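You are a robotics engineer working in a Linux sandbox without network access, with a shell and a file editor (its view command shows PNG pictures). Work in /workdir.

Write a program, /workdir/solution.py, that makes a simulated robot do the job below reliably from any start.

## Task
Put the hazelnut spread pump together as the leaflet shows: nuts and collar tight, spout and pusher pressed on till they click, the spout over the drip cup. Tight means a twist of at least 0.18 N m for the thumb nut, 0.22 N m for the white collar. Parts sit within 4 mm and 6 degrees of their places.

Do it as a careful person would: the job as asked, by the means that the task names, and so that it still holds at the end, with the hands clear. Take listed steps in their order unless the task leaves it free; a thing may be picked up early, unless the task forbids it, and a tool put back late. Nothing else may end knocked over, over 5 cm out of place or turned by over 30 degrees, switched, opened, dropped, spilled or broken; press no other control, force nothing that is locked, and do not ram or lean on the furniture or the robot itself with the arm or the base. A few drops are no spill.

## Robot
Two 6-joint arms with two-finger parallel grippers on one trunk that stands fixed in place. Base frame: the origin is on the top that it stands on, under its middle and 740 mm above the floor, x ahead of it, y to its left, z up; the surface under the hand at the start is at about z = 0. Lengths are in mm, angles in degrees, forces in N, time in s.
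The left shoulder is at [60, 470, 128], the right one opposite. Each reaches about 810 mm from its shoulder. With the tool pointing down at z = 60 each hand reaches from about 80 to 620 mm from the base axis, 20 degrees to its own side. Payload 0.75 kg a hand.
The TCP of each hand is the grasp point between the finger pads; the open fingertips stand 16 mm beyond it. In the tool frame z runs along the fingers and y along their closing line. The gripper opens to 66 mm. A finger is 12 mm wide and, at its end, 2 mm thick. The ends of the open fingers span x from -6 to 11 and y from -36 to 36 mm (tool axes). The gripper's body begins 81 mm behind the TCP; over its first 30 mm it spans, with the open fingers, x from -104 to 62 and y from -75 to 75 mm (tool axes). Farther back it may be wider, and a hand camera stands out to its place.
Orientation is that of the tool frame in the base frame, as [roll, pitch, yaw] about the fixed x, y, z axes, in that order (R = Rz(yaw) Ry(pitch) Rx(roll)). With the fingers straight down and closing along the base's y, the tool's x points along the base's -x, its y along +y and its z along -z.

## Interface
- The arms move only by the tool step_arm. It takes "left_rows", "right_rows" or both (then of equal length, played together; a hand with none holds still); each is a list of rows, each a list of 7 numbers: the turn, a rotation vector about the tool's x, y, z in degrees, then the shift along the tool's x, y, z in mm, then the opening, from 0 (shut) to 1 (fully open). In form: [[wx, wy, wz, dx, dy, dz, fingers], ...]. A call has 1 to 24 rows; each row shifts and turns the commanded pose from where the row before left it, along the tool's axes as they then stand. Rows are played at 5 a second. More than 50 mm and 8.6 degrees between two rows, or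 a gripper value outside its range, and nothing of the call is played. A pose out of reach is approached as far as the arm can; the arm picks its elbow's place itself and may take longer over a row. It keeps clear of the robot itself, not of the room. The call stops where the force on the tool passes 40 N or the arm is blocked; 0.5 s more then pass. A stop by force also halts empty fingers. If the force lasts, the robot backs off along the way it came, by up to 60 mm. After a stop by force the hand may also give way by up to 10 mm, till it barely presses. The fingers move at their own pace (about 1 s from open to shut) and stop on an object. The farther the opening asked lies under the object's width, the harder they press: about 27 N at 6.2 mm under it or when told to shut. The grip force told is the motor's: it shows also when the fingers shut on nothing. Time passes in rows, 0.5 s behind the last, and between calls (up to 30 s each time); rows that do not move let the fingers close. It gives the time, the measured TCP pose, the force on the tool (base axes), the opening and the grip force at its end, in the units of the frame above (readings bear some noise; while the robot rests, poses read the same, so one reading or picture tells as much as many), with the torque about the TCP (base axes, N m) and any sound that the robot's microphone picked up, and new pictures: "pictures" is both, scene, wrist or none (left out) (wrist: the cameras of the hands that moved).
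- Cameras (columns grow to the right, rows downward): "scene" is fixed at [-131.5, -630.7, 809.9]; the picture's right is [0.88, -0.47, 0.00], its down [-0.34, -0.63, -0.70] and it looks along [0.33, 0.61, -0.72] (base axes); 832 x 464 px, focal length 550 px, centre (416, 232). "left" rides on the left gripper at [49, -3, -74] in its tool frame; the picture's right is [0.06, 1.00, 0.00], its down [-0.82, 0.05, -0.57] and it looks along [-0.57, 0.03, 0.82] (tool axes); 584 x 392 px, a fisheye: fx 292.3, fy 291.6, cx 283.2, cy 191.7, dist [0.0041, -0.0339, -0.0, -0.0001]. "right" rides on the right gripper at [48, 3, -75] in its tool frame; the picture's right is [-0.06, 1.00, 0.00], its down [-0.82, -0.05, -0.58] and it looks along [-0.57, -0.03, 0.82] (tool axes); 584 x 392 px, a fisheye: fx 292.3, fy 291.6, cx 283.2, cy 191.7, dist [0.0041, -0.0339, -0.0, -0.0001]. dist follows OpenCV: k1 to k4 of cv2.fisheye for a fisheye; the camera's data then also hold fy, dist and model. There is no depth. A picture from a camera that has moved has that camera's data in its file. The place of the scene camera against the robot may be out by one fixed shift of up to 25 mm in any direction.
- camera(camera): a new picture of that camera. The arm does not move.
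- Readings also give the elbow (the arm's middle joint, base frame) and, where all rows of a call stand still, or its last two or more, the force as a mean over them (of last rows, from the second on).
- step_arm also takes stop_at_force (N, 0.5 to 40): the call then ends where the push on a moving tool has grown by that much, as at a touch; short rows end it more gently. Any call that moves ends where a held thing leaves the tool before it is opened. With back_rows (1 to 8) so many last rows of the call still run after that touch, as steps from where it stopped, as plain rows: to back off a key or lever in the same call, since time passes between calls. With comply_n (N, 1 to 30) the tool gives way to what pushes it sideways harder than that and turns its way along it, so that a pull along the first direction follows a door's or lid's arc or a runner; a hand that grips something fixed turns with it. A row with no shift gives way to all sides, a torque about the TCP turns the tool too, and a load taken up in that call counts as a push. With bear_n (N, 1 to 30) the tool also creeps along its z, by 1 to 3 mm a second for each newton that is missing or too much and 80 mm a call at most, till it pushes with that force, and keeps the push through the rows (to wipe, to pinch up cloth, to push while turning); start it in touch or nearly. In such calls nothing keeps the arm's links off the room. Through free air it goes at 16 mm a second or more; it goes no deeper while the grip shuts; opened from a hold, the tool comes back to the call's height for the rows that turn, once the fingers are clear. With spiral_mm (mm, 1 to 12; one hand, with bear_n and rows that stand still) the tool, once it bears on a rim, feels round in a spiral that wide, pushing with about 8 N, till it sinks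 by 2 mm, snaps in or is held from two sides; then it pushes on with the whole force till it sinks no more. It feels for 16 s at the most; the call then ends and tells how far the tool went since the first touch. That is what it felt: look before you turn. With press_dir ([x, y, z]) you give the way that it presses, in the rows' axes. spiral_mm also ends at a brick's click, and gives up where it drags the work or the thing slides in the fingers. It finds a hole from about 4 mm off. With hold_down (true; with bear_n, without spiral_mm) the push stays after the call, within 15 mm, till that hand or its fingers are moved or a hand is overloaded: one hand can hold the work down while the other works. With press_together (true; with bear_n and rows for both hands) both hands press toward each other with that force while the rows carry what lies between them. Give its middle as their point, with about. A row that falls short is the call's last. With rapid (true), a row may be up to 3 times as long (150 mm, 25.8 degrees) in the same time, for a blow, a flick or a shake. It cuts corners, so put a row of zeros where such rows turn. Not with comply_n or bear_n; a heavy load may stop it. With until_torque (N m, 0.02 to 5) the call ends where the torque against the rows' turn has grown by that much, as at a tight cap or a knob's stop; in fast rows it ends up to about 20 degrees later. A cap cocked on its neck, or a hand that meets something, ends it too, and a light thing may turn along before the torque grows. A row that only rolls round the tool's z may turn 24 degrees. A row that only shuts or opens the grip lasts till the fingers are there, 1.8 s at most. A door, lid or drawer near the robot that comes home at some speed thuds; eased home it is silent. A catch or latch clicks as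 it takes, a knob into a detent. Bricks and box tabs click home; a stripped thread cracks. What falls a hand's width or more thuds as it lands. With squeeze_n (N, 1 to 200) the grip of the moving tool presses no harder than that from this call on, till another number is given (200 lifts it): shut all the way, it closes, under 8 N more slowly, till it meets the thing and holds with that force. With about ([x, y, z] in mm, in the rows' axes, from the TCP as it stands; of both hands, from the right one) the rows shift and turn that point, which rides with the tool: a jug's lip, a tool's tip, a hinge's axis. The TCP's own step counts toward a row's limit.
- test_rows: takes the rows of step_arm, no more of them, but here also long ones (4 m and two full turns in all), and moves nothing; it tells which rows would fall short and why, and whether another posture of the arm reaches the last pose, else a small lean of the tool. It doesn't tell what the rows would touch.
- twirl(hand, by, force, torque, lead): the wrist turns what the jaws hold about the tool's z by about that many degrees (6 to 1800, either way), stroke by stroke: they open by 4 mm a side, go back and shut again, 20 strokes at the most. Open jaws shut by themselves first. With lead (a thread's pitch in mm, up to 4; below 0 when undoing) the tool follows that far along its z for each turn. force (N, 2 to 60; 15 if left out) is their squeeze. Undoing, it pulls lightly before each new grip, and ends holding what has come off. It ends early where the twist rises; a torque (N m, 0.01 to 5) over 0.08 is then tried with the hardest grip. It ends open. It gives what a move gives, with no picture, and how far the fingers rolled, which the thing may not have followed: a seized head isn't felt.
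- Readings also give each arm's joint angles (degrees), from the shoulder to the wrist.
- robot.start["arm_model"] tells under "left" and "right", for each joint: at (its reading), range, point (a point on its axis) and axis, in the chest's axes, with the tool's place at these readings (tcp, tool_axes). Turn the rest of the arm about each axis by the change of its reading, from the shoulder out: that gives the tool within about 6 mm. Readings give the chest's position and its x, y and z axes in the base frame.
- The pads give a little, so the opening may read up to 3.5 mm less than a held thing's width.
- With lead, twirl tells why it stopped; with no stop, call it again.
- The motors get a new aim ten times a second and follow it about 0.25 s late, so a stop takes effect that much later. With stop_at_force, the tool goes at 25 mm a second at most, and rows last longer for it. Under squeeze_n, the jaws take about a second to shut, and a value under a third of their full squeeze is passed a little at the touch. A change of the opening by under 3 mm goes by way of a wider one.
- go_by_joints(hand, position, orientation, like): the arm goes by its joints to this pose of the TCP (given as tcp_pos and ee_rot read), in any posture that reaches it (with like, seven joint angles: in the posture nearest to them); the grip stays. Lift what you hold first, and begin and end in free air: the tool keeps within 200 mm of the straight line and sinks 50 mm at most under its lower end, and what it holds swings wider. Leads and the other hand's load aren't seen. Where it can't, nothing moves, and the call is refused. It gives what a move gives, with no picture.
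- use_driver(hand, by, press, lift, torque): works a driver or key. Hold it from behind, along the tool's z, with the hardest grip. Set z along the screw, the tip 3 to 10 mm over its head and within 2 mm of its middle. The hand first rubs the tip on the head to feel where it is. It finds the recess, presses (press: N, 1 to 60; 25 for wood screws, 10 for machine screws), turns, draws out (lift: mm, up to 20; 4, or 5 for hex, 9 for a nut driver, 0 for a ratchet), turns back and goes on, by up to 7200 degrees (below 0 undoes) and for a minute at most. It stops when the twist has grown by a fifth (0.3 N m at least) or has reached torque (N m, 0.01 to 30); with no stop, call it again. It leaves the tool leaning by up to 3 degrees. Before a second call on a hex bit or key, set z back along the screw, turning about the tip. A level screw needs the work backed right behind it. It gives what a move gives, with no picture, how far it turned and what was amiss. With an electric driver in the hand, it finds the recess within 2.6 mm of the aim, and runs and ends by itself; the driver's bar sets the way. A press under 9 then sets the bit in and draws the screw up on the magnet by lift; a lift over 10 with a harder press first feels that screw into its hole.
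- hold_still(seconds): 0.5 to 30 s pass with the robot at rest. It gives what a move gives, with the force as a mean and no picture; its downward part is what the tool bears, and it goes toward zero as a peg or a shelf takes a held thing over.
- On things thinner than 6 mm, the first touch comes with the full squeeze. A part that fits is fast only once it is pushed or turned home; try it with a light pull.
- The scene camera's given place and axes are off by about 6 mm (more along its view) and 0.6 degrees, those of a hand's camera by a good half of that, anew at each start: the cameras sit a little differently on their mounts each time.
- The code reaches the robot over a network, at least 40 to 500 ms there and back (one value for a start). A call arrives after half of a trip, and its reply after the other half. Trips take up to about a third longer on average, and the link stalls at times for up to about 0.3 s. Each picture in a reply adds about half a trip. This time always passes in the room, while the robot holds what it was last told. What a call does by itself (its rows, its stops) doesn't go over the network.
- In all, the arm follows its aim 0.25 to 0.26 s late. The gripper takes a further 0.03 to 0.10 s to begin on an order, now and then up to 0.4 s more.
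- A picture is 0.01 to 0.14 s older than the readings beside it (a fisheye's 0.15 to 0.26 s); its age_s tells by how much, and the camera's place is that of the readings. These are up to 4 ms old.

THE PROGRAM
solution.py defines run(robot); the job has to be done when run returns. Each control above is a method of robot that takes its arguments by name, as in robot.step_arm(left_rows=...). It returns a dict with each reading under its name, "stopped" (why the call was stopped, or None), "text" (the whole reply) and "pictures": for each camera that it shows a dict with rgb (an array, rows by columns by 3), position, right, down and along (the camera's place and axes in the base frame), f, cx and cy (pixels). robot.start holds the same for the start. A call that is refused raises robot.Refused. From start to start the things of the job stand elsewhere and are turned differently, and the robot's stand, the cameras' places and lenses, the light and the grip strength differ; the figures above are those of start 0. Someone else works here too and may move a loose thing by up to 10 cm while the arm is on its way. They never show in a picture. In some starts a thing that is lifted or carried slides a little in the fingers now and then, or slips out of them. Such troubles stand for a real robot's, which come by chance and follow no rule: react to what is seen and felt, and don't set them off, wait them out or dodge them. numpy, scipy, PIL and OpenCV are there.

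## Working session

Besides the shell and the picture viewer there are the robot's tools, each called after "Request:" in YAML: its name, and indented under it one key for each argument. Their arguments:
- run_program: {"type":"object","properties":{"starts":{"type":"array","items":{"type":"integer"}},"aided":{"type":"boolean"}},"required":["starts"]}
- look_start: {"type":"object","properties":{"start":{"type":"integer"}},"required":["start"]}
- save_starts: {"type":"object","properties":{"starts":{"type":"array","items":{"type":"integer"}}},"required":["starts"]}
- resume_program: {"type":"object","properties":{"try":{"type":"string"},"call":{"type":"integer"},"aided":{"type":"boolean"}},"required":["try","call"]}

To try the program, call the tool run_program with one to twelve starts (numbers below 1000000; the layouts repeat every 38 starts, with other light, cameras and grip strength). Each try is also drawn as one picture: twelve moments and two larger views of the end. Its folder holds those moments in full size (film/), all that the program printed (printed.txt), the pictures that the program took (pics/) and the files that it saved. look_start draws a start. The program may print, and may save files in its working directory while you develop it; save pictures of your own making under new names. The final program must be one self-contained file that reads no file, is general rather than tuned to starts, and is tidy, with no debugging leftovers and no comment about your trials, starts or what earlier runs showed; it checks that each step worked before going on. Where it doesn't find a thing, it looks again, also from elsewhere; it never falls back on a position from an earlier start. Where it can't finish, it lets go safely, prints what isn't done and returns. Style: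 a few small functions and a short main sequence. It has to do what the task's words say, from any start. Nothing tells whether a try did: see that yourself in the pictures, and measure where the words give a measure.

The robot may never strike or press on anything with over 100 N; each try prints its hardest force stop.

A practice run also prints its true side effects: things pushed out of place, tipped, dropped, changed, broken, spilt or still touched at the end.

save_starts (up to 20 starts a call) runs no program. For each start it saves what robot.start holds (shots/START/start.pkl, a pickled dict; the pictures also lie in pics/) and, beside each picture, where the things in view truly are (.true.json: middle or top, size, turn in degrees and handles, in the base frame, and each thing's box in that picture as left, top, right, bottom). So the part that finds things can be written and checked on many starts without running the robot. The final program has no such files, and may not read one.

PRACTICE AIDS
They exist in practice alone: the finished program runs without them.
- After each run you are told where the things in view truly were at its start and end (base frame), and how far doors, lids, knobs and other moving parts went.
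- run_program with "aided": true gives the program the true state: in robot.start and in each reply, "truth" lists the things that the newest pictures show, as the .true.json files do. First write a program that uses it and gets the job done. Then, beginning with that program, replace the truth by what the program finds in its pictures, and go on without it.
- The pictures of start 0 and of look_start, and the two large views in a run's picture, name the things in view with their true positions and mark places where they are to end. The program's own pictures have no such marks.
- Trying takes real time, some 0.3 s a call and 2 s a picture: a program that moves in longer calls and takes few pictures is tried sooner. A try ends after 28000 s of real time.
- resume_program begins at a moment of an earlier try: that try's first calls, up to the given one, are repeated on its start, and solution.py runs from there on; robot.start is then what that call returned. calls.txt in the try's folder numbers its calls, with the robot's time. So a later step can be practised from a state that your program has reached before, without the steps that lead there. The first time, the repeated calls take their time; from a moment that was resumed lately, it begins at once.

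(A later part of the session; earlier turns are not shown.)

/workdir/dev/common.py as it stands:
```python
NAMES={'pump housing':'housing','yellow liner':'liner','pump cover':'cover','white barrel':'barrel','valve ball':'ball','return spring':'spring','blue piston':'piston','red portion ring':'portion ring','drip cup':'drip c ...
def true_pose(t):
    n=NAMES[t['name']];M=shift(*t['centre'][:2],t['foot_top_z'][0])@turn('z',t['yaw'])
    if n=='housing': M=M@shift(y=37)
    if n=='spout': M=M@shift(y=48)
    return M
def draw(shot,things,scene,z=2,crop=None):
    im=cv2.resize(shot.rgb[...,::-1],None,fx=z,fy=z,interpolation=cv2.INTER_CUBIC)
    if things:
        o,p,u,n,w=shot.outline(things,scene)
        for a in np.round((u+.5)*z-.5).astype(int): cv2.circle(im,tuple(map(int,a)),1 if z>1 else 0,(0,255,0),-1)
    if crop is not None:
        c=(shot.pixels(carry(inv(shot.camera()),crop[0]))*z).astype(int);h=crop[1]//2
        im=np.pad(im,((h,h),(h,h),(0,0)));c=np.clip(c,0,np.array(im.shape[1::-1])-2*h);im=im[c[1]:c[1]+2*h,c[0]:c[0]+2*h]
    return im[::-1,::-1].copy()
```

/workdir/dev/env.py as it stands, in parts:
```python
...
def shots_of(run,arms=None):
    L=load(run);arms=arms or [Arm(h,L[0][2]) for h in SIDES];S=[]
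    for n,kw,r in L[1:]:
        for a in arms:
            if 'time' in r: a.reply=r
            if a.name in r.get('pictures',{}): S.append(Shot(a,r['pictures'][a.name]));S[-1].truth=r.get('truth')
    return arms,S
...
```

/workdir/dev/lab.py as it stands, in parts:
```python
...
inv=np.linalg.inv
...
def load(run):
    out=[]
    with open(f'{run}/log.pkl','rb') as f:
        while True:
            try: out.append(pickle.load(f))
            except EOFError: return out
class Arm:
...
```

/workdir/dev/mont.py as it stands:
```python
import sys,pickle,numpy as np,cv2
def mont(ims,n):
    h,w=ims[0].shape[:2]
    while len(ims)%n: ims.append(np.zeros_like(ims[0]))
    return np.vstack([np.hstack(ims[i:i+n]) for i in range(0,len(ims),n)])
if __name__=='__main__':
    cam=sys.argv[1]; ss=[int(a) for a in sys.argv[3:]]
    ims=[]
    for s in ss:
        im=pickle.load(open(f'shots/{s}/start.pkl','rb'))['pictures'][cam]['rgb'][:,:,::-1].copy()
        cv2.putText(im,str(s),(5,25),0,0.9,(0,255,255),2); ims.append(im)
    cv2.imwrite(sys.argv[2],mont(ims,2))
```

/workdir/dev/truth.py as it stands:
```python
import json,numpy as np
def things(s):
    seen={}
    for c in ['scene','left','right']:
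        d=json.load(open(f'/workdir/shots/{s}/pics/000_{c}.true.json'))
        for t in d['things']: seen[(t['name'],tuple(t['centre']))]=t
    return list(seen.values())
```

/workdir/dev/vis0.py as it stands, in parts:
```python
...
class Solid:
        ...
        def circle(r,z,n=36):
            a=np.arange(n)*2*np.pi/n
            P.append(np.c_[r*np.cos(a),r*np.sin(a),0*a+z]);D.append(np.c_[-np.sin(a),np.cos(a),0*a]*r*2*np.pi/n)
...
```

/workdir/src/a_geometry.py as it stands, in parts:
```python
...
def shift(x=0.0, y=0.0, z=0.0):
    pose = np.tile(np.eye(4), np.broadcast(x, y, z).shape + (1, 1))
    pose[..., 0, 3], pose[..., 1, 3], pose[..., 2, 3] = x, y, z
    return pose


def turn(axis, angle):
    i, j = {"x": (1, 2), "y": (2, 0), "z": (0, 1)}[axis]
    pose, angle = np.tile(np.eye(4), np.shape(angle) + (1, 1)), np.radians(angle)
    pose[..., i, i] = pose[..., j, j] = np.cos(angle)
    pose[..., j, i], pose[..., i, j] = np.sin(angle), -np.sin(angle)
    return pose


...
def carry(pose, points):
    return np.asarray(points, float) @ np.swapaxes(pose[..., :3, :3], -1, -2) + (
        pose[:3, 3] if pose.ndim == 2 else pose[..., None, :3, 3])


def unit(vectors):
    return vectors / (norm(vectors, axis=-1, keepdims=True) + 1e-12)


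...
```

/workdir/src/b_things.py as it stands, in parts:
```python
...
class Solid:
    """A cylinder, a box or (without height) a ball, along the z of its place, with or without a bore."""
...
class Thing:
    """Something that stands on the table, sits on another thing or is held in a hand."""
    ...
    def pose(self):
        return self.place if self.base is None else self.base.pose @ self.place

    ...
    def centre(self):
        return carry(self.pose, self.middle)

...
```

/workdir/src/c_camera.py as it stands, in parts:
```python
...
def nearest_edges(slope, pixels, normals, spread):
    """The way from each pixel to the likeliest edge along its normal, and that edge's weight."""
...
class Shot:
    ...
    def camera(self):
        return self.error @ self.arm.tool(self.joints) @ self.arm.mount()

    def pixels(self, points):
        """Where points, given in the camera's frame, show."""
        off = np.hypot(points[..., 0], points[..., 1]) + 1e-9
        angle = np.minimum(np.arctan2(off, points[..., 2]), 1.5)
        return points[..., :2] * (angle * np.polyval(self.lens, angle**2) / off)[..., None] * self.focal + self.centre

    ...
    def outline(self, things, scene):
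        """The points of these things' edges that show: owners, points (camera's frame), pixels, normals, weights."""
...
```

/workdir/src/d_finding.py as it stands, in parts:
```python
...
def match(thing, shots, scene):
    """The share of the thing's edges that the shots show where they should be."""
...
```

Request:
run_program:
  starts: [0]
  aided: true

```text
start 0: the program ran to its end; ended at 570 s after 308 calls; force stops 0; side effects: none; picture: runs/022_start0/film.png
truly, at the start (base frame, mm): pump housing middle [352.0, 30.0, 64.0], turned -84.0 degrees; yellow liner middle [389.0, 216.0, 47.0], turned 101.0 degrees; pump cover middle [110.0, 141.0, 12.0], turned 17.0 degrees; white barrel middle [154.0, 4.0, 61.0], turned -124.0 degrees; valve ball middle [326.0, -314.0, 35.0], turned -96.0 degrees; return spring middle [254.0, -417.0, 35.0], turned 163.0 degrees; blue piston middle [153.0, -173.0, 46.0], turned 83.0 degrees; red portion ring middle [-21.0, -202.0, 8.0], turned -115.0 degrees; drip cup middle [341.0, 355.0, 9.0], turned 121.0 degrees; thumb nut middle [211.0, 311.0, 8.0], turned -92.0 degrees; thumb nut middle [125.0, 263.0, 8.0], turned -43.0 degrees; white collar middle [159.0, -344.0, 14.0], turned 118.0 degrees; steel spout middle [531.0, -95.0, 18.0], turned 166.0 degrees; brown pusher middle [165.0, -243.0, 11.0], turned -156.0 degrees; draining block middle [336.0, -221.0, 14.0], turned -96.0 degrees; pump leaflet middle [589.0, 315.0, 133.0], turned -90.0 degrees
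truly, at the end (base frame, mm): pump housing middle [352.0, 30.0, 64.0], turned -84.0 degrees; yellow liner middle [389.0, 216.0, 47.0], turned 101.0 degrees; pump cover middle [110.0, 141.0, 12.0], turned 17.0 degrees; white barrel middle [154.0, 4.0, 61.0], turned -124.0 degrees; return spring middle [254.0, -417.0, 35.0], turned 163.0 degrees; blue piston middle [153.0, -173.0, 46.0], turned 83.0 degrees; red portion ring middle [-21.0, -202.0, 8.0], turned -115.0 degrees; drip cup middle [341.0, 355.0, 9.0], turned 121.0 degrees; thumb nut middle [211.0, 311.0, 8.0], turned -92.0 degrees; thumb nut middle [125.0, 263.0, 8.0], turned -43.0 degrees; white collar middle [159.0, -344.0, 14.0], turned 118.0 degrees; steel spout middle [531.0, -95.0, 18.0], turned 166.0 degrees; brown pusher middle [165.0, -243.0, 11.0], turned -156.0 degrees; draining block middle [336.0, -221.0, 14.0], turned -96.0 degrees; pump leaflet middle [589.0, 315.0, 133.0], turned -90.0 degrees
sher 0 50 | mine-true [-1.3  0.7 -2.5] tilt 0.0/0
[172] go_above right 1 54.0
[177] <34> pusher 0 28 | mine-true [-1.3  0.7 -2.5] tilt 0.0/0
[177] go_above right 1 39.84
[183] <35> pusher 0 14 | mine-true [-1.3  0.7 -2.5] tilt 0.0/0
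[183] go_above right 1 51.0
[188] <36> collar 0 75 | mine-true [-1.9 -0.2 -0. ] tilt 0.0/0
[188] go_above right 1 36.09
[193] <37> collar 0 50 | mine-true [-1.9 -0.2 -0. ] tilt 0.0/0
[193] go_above right 1 38.46
[198] <38> collar 0 50 | mine-true [-1.9 -0.2 -0. ] tilt 0.0/0
[198] go_above right 1 48.38
[204] <39> collar 0 28 | mine-true [-1.9 -0.2 -0. ] tilt 0.0/0
[204] go_above right 1 51.0
[209] <40> collar 0 14 | mine-true [-1.9 -0.2 -0. ] tilt 0.0/0
[209] go_above right 1 51.0
[215] <41> portion ring 0 75 | mine-true [-0.2  1.9 -0. ] tilt 0.0/0
[215] go_above right 1 51.0
[220] <42> portion ring 0 50 | mine-true [-0.2  1.9 -0. ] tilt 0.0/0
[220] go_above right 1 51.0
[225] <43> portion ring 0 50 | mine-true [-0.2  1.9 -0. ] tilt 0.0/0
[225] go_above right 1 51.0
[230] <44> portion ring 0 28 | mine-true [-0.2  1.9 -0. ] tilt 0.0/0
[230] go_above right 1 51.0
[235] <45> portion ring 0 14 | mine-true [-0.2  1.9 -0. ] tilt 0.0/0
[235] go_above right 1 51.0
[240] <46> spring 0 75 | mine-true [-2.6 -0.7  0. ] tilt 0.0/0
[240] go_above right 1 46.71
[245] <47> spring 0 50 | mine-true [-2.6 -0.7  0. ] tilt 0.0/0
[245] go_above right 1 46.71
[250] <48> spring 0 50 | mine-true [-2.6 -0.7  0. ] tilt 0.0/0
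[250] go_above right 1 37.41
[256] <49> spring 0 28 | mine-true [-2.6 -0.7  0. ] tilt 0.0/0
[256] go_above right 1 35.82
[261] <50> spring 0 14 | mine-true [-2.6 -0.7  0. ] tilt 0.0/0
[261] go_above right 1 35.88
[267] <51> ball 0 75 | mine-true [-1.2 -1.7 -0. ] tilt 0.0/0
[267] go_above right 1 54.0
[272] <52> ball 0 50 | mine-true [-1.2 -1.7 -0. ] tilt 0.0/0
[272] go_above right 1 54.0
[277] <53> ball 0 50 | mine-true [-1.2 -1.7 -0. ] tilt 0.0/0
[277] go_above right 1 54.0
[283] <54> ball 0 28 | mine-true [-1.2 -1.7 -0. ] tilt 0.0/0
[283] go_above right 1 54.0
[288] <55> ball 0 14 | mine-true [-1.2 -1.7 -0. ] tilt 0.0/0
[288] spout 75 no view
[288] go_above right 1 54.0
[293] <56> spout 0 50 | mine-true [-0.2 -6.1  0.5] tilt 0.0/0
[293] go_above right 1 96.3
[298] <57> spout 0 50 | mine-true [-0.2 -6.1  0.5] tilt 0.0/0
[298] go_above right 1 95.02
[303] <58> spout 0 28 | mine-true [-0.2 -6.1  0.5] tilt 0.0/0
[303] go_above right 1 95.02
[308] <59> spout 0 14 | mine-true [-0.2 -6.1  0.5] tilt 0.0/0
saved views_state.pkl at call 308
```

```bash
cd /workdir/dev; cat > views.py <<'EOF'
from env import *
RUN='/workdir/runs/022_start0'
st=pickle.load(open(RUN+'/views_state.pkl','rb'));V=pickle.load(open(RUN+'/views.pkl','rb'))
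L=load(RUN);A=[Arm(h,L[0][2]) for h in SIDES]
for a,d in zip(A,st['hands']): a.errors,a.sighted,a.table_tint=d['errors'],d['sighted'],d['table_tint']
_,S=shots_of(RUN,A);assert len(S)==len(V)
POSES={}
for n,i,p in st['scene']: POSES.setdefault(n,[]).append(p)
def closeup(shot,c,half,px=360,things=(),scene=(),gamma=1):
    cam=shot.camera();d=c-cam[:3,3];D=norm(d);z=d/D;x=unit(np.cross(z,[0,0,1.]));y=np.cross(z,x)
    u=(np.arange(px)-px/2+.5)/px*2*half;P=c+u[None,:,None]*x+u[:,None,None]*y
    im=cv2.remap(shot.rgb[...,::-1].copy(),np.float32(shot.pixels(carry(inv(cam),P.reshape(-1,3))).reshape(px,px,2)),None,cv2.INTER_CUBIC)
    im=np.uint8(255*(im/255.)**gamma)
    if things:
        o,p,_,_,_=shot.outline(things,scene);w=carry(cam,p)-cam[:3,3];w=w*(D/(w@z))[:,None]
        for a,b in zip(w@x,w@y): cv2.circle(im,(int(round((a/half/2+.5)*px*16-8)),int(round((b/half/2+.5)*px*16-8))),14,(0,255,0),-1,cv2.LINE_AA,4)
    return im
def group(name,k=0): return [s for s,v in zip(S,V) if v[:2]==(name,k)]
if __name__=='__main__':
    rows=[]
    for name in sys.argv[2].split(','):
        t=Thing(name,POSES[name][0].copy());g=group(name)
        if name!='ball': fit(g,[t],[(t,shift(*t.centre()),(.01,.01,30,30,30,.01))],slack=(.1,.1,.1,.7,.7,.7))
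        ims=[closeup(s,t.centre(),t.radius*1.15,370,[t] if sys.argv[1]=='1' else (),[t],.5 if name in('cover','drip cup') else 1) for s in g]
        rows.append(np.hstack(ims+[ims[0]*0]*(5-len(ims))));print(name,[round(match(t,[s],[t]),2) for s in g])
    cv2.imwrite('/tmp/a.png',np.vstack(rows))
EOF
OMP_NUM_THREADS=1 python3 views.py 1 "thumb nut,pusher,collar,portion ring"
```

```text
thumb nut [np.float64(0.58), np.float64(0.56), np.float64(0.53), np.float64(0.57), np.float64(0.46)]
pusher [np.float64(0.61), np.float64(0.54), np.float64(0.57), np.float64(0.42), np.float64(0.45)]
collar [np.float64(0.64), np.float64(0.67), np.float64(0.65), np.float64(0.56), np.float64(0.6)]
portion ring [np.float64(0.76), np.float64(0.77), np.float64(0.76), np.float64(0.67), np.float64(0.63)]
```

View /tmp/a.png

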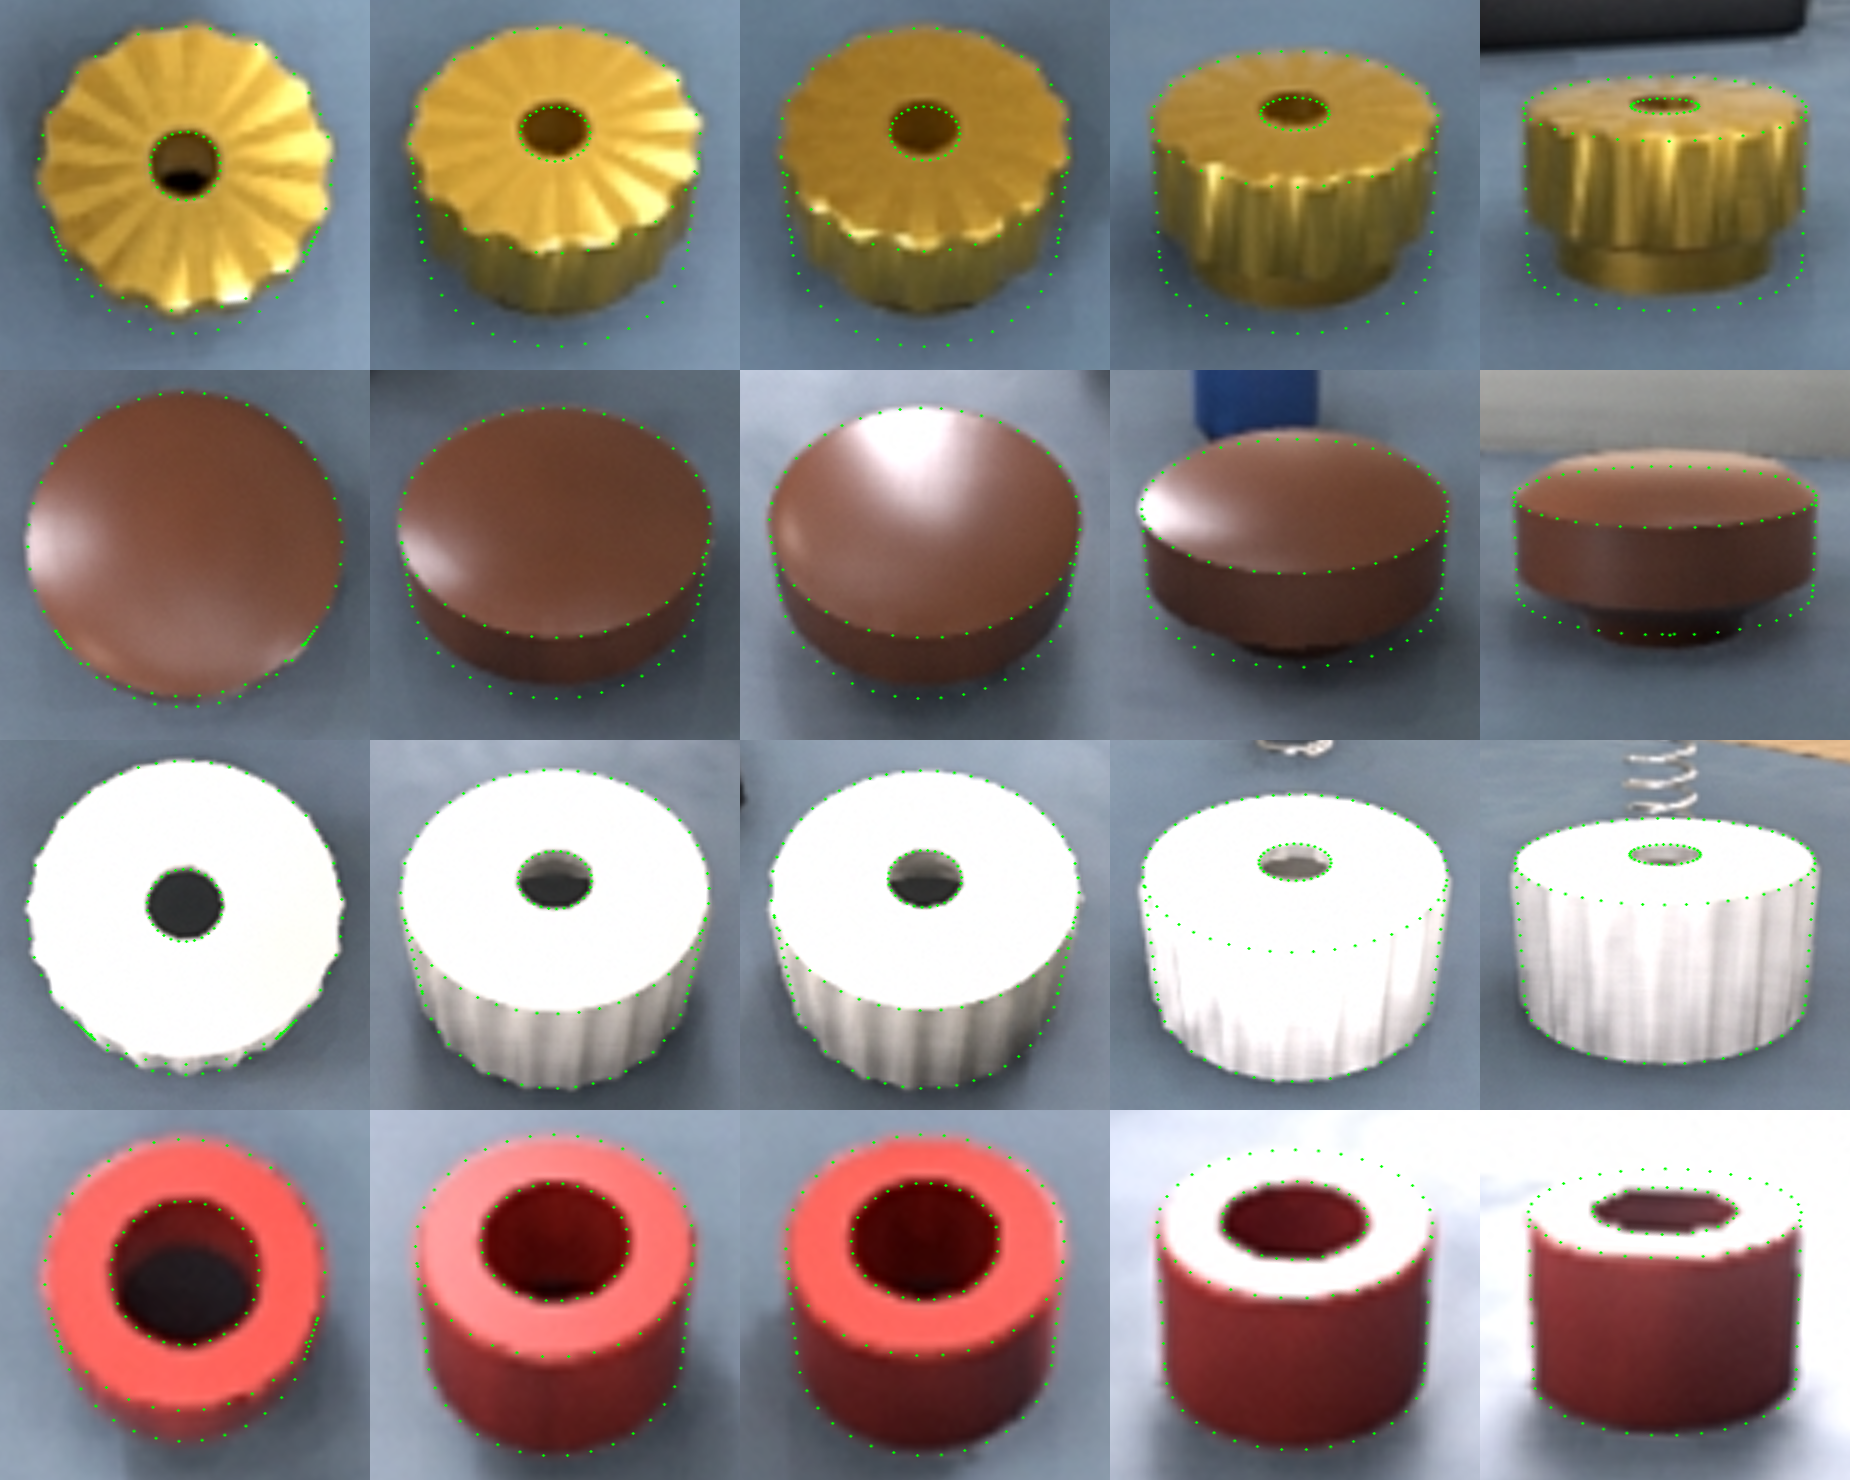

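```bash
cd /workdir/dev; OMP_NUM_THREADS=1 python3 views.py 1 "drip cup,barrel,piston,spring,spout"; cp /tmp/a.png /tmp/b.png; cat > v2.py <<'EOF'
from views import *
t=Thing('cover',POSES['cover'][0].copy());g=group('cover');fit(g,[t],[(t,shift(*t.centre()),(.01,.01,30,30,30,.01))],slack=(.1,.1,.1,.7,.7,.7))
r1=[closeup(s,carry(t.pose,(0,0,14)),32,370,[t],[t],.5) for s in g]
t=Thing('ball',POSES['ball'][0].copy());r2=[closeup(s,t.centre(),20,370,[t],[t]) for s in group('ball')]
cv2.imwrite('/tmp/a.png',np.vstack([np.hstack(r1),np.hstack(r2)]))
EOF
OMP_NUM_THREADS=1 python3 v2.py
```

```text
drip cup [np.float64(0.38), np.float64(0.38), np.float64(0.36), np.float64(0.37), np.float64(0.37)]
barrel [np.float64(0.46), np.float64(0.55), np.float64(0.51), np.float64(0.46), np.float64(0.49)]
piston [np.float64(0.61), np.float64(0.52), np.float64(0.6), np.float64(0.59), np.float64(0.58)]
spring [np.float64(0.47), np.float64(0.58), np.float64(0.49), np.float64(0.5), np.float64(0.41)]
spout [np.float64(0.45), np.float64(0.42), np.float64(0.37), np.float64(0.49)]
```

View /tmp/b.png

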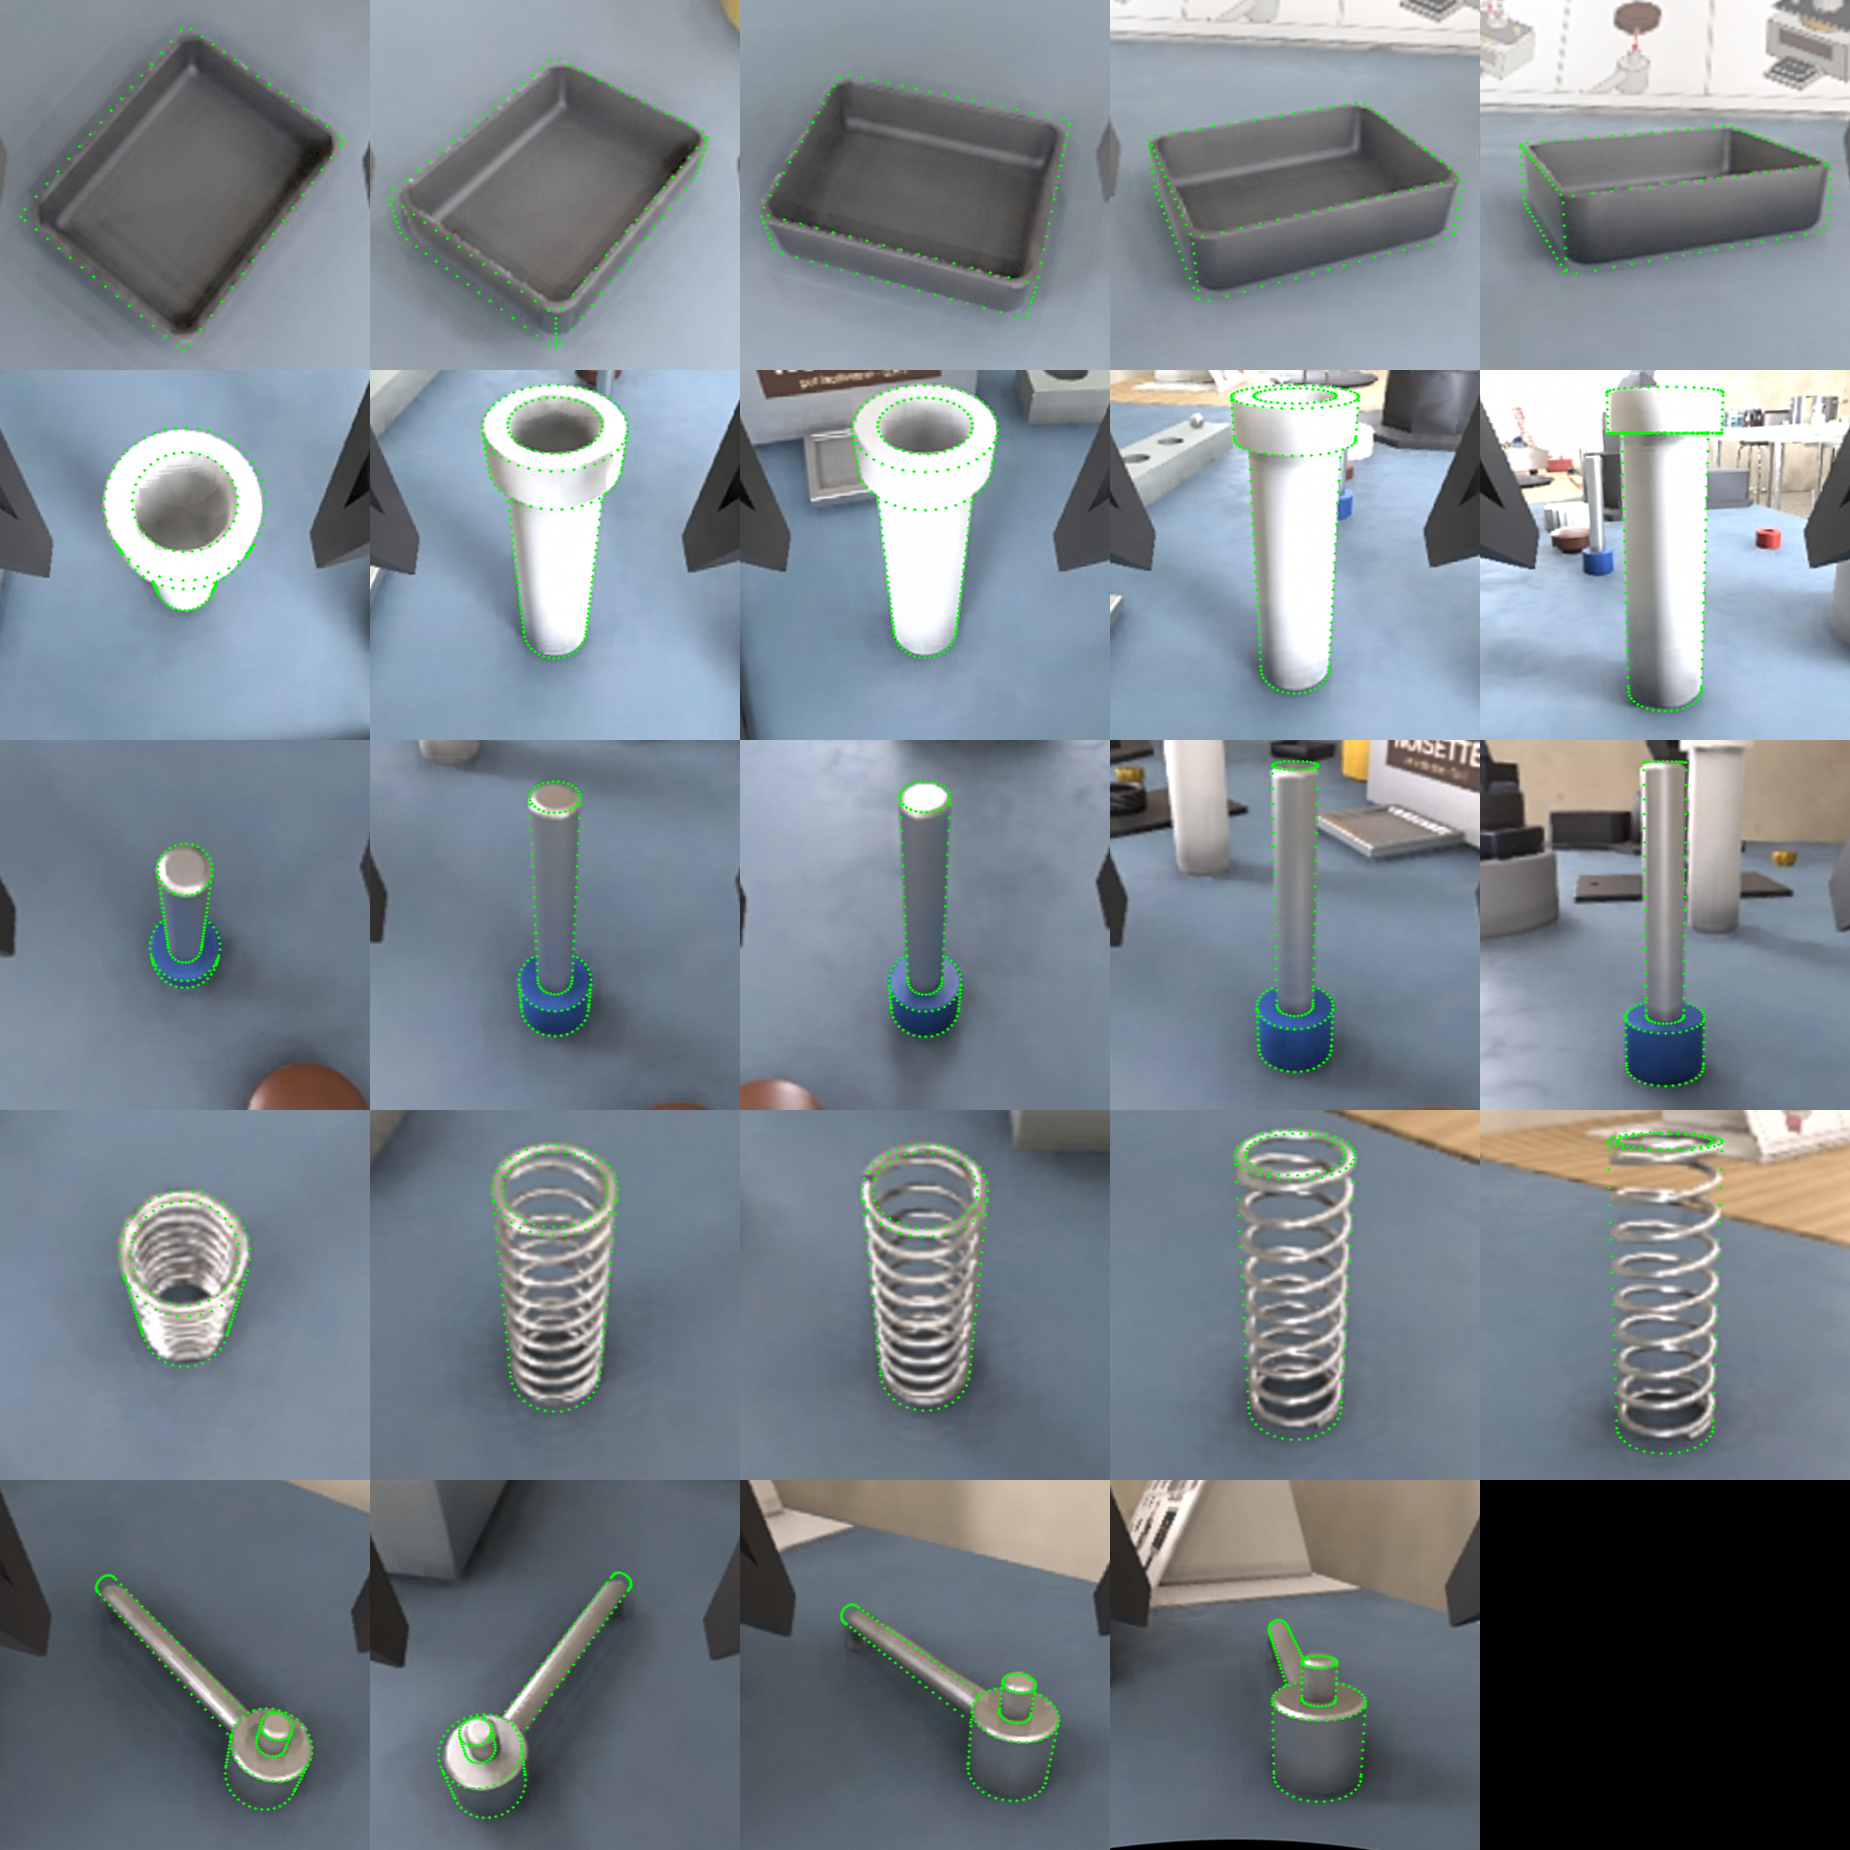

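View /tmp/a.png

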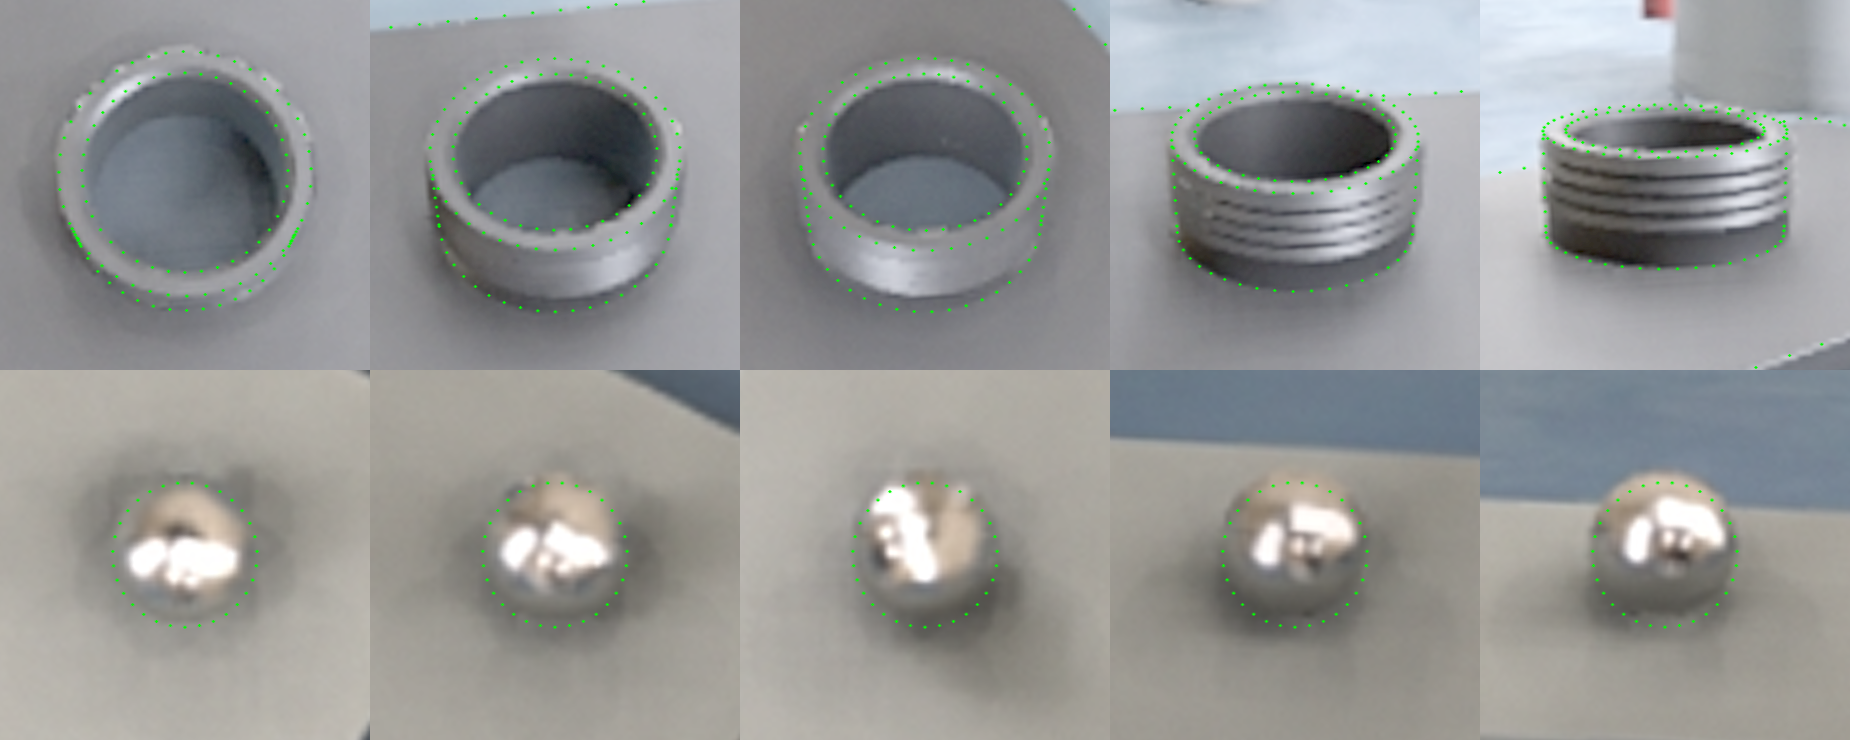

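```bash
cd /workdir/dev; cat > dims.py <<'EOF'
from views import *
from scipy.optimize import minimize
M={
'thumb nut':(lambda r,lo,b,r2:[Solid('yellow',r,lo,16,b),Solid('yellow',r2,0,lo)],[13.6,4.5,3.3,10.5]),
'pusher':(lambda r,lo,hi,r2,r3,t:[Solid('brown',r,lo,hi),Solid('brown',r2,0,lo)],[19.9,7,17,10.5,13,21]),
'collar':(lambda r,hi,b:[Solid('light',r,0,hi,b)],[27.3,28,6.5]),
'portion ring':(lambda r,hi,b:[Solid('red',r,0,hi,b)],[11.9,16,6.3]),
'drip cup':(lambda a,b,hi,c,d:[Solid('dark',(a,b),0,hi,(c,d))],[33,26,18,31,24]),
'barrel':(lambda r,lo,m,R,hi,b:[Solid('light',r,lo,m),Solid('light',R,m,hi,b)],[16,0.5,108,20.9,122,13.6]),
'piston':(lambda r,m,R,hi:[Solid('blue',r,0,m),Solid('light',R,m,hi)],[12.2,17,5.8,92]),
'spring':(lambda r,lo,hi,b:[Solid('light',r,lo,hi,b)],[12,2.5,70,10]),
'cover':(lambda a,b,t,r,lo,hi,bo,h:[Solid('dark',(a,b),0,t),Solid('dark',r,lo,hi,bo)]+[Solid('dark',h,t-.2,t+.01,0,s) for s in STUDS],[88,52,6,21.2,12,23.5,16.7,3.6]),
'spout':(lambda r,m,p,hi,t,z,a,e:[Solid('light',r,0,m),Solid('light',p,m,hi),Solid('light',t,13.4,e,0,shift(z=z)@turn('x',90+a))],[13.4,25.5,4.9,37,5,16,0,104]),
}
def score(t,g):
    tot=0
    for s in g:
        _,_,px,n,w=s.outline([t],[t]);way,sh=nearest_edges(s.fine,px,n,1);tot+=(w*np.sqrt(sh)*np.exp(-way**2/2/.6**2)).sum()/(w.sum()+5)
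    return tot/len(g)
for name in sys.argv[1].split(','):
    f,p=M[name];p=np.array(p,float);g=group(name)+(group(name,1));pose=POSES[name][0].copy();g=group(name)
    def mk(p):
        SHAPES[name]=f(*p);return Thing(name,pose.copy())
    for it in range(4):
        t=mk(p);fit(g,[t],[(t,shift(*t.centre()),(.01,.01,30,30,30,.01))],slack=(.05,.05,.05,.4,.4,.4),passes=(2.5,1.5,1,1));pose=t.pose
        for i in range(len(p)):
            ds=np.array([-1,-.6,-.3,-.1,0,.1,.3,.6,1])*(1 if it<2 else .4);sc=[score(mk(p+np.eye(len(p))[i]*d),g)-1e-4*abs(d) for d in ds];p[i]+=ds[np.argmax(sc)]
    print(name,p,round(max(sc),3),np.round([s.error[2,3] for s in g],1),flush=True)
EOF
OMP_NUM_THREADS=1 python3 dims.py "thumb nut,pusher,collar,portion ring,drip cup,barrel,piston,spring,cover,spout"; python3 -c "
import json
for t in json.load(open('/workdir/shots/0/pics/000_scene.true.json')): print(t)" 2>&1 | cut -c1-250 | head -30; ls /workdir/shots/0/pics
```

```text
thumb nut [13.6   5.84  3.2  10.4 ] 0.527 [-0.1 -0.1 -0.   0.5  0.3]
pusher [20.    7.26 17.24  9.6  13.   21.  ] 0.6 [-0.6 -0.4 -1.  -1.3 -1.2]
collar [26.86 28.12  6.44] 0.559 [-0.1 -0.  -0.4 -0.5 -0.8]
portion ring [11.84 15.74  6.4 ] 0.674 [-0.   0.1  0.1 -0.5 -0.8]
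drip cup [33.98 25.84 17.72 32.52 25.88] 0.371 [-0.  -0.3  0.   0.  -0.1]
barrel [ 16.     2.66 108.1   20.46 122.    13.92] 0.484 [ 0.5  0.4  0.6  0.3 -0.1]
piston [12.2  17.16  5.94 91.36] 0.514 [ 0.1  0.2 -0.5 -0.6 -1.5]
spring [11.76  3.88 69.72 10.28] 0.465 [ 0.3  0.4 -0.7 -0.2  0.2]
cover [88.04 51.9   5.52 20.42 11.16 22.4  16.76  3.66] 0.557 [ 0.5  0.5  0.4  0.1 -0. ]
spout [ 13.4   25.34   4.98  37.06   4.82  18.24   0.36 101.2 ] 0.426 [ 0.2 -0.5  0.1 -0. ]
time_s
things
000_left.json
000_left.png
000_left.true.json
000_right.json
000_right.png
000_right.true.json
000_scene.json
000_scene.png
000_scene.true.json
```

```bash
cd /workdir/dev; python3 -c "
from truth import things
for t in things(0): print({k:v for k,v in t.items() if k not in('box','centre')})" 2>&1 | cut -c1-220 | head -30;  cat > v3.py <<'EOF'
from views import *
t=Thing('spout',POSES['spout'][0].copy());g=group('spout');fit(g,[t],[(t,shift(*t.centre()),(.01,.01,30,30,30,.01))],slack=(.1,.1,.1,.7,.7,.7))
r1=[closeup(s,carry(t.pose,(0,-90,12)),28,370,[t],[t],.7) for s in g]
t=Thing('barrel',POSES['barrel'][0].copy());g=group('barrel');fit(g,[t],[(t,shift(*t.centre()),(.01,.01,30,30,30,.01))],slack=(.1,.1,.1,.7,.7,.7));r1+=[closeup(g[-1],carry(t.pose,(0,0,8)),25,370,[t],[t])]
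cv2.imwrite('/tmp/a.png',np.hstack(r1))
EOF
OMP_NUM_THREADS=1 python3 v3.py
```

```text
{'name': 'pump housing', 'size': [176.0, 206.0, 127.0], 'yaw': -84.0, 'tilt': 0, 'foot_top_z': [0.0, 127.0]}
{'name': 'yellow liner', 'size': [98.0, 96.0, 93.0], 'yaw': 101.0, 'tilt': 0, 'foot_top_z': [0.0, 93.0]}
{'name': 'pump cover', 'size': [176.0, 104.0, 24.0], 'yaw': 17.0, 'tilt': 0, 'foot_top_z': [0.0, 24.0]}
{'name': 'white barrel', 'size': [42.0, 42.0, 122.0], 'yaw': -124.0, 'tilt': 0, 'foot_top_z': [0.0, 122.0]}
{'name': 'valve ball', 'size': [16.0, 16.0, 16.0], 'yaw': -96.0, 'tilt': 0, 'foot_top_z': [27.0, 43.0]}
{'name': 'return spring', 'size': [24.0, 23.0, 70.0], 'yaw': 163.0, 'tilt': 0, 'foot_top_z': [0.0, 70.0]}
{'name': 'blue piston', 'size': [25.0, 25.0, 92.0], 'yaw': 83.0, 'tilt': 0, 'foot_top_z': [0.0, 92.0]}
{'name': 'red portion ring', 'size': [24.0, 23.0, 16.0], 'yaw': -115.0, 'tilt': 0, 'foot_top_z': [0.0, 16.0]}
{'name': 'drip cup', 'size': [70.0, 55.0, 18.0], 'yaw': 121.0, 'tilt': 0, 'foot_top_z': [0.0, 18.0]}
{'name': 'thumb nut', 'size': [28.0, 27.0, 16.0], 'yaw': -92.0, 'tilt': 0, 'foot_top_z': [0.0, 16.0]}
{'name': 'thumb nut', 'size': [28.0, 27.0, 16.0], 'yaw': -43.0, 'tilt': 0, 'foot_top_z': [0.0, 16.0]}
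{'name': 'white collar', 'size': [56.0, 56.0, 28.0], 'yaw': 118.0, 'tilt': 0, 'foot_top_z': [0.0, 28.0]}
{'name': 'steel spout', 'size': [27.0, 123.0, 37.0], 'yaw': 166.0, 'tilt': 0, 'foot_top_z': [0.0, 37.0]}
{'name': 'brown pusher', 'size': [40.0, 40.0, 21.0], 'yaw': -156.0, 'tilt': 0, 'foot_top_z': [0.0, 21.0]}
{'name': 'draining block', 'size': [240.0, 60.0, 28.0], 'yaw': -96.0, 'tilt': 0, 'foot_top_z': [0.0, 28.0]}
{'name': 'pump leaflet', 'size': [420.0, 193.0, 265.0], 'yaw': -90.0, 'tilt': 0, 'foot_top_z': [0.0, 265.0]}
```

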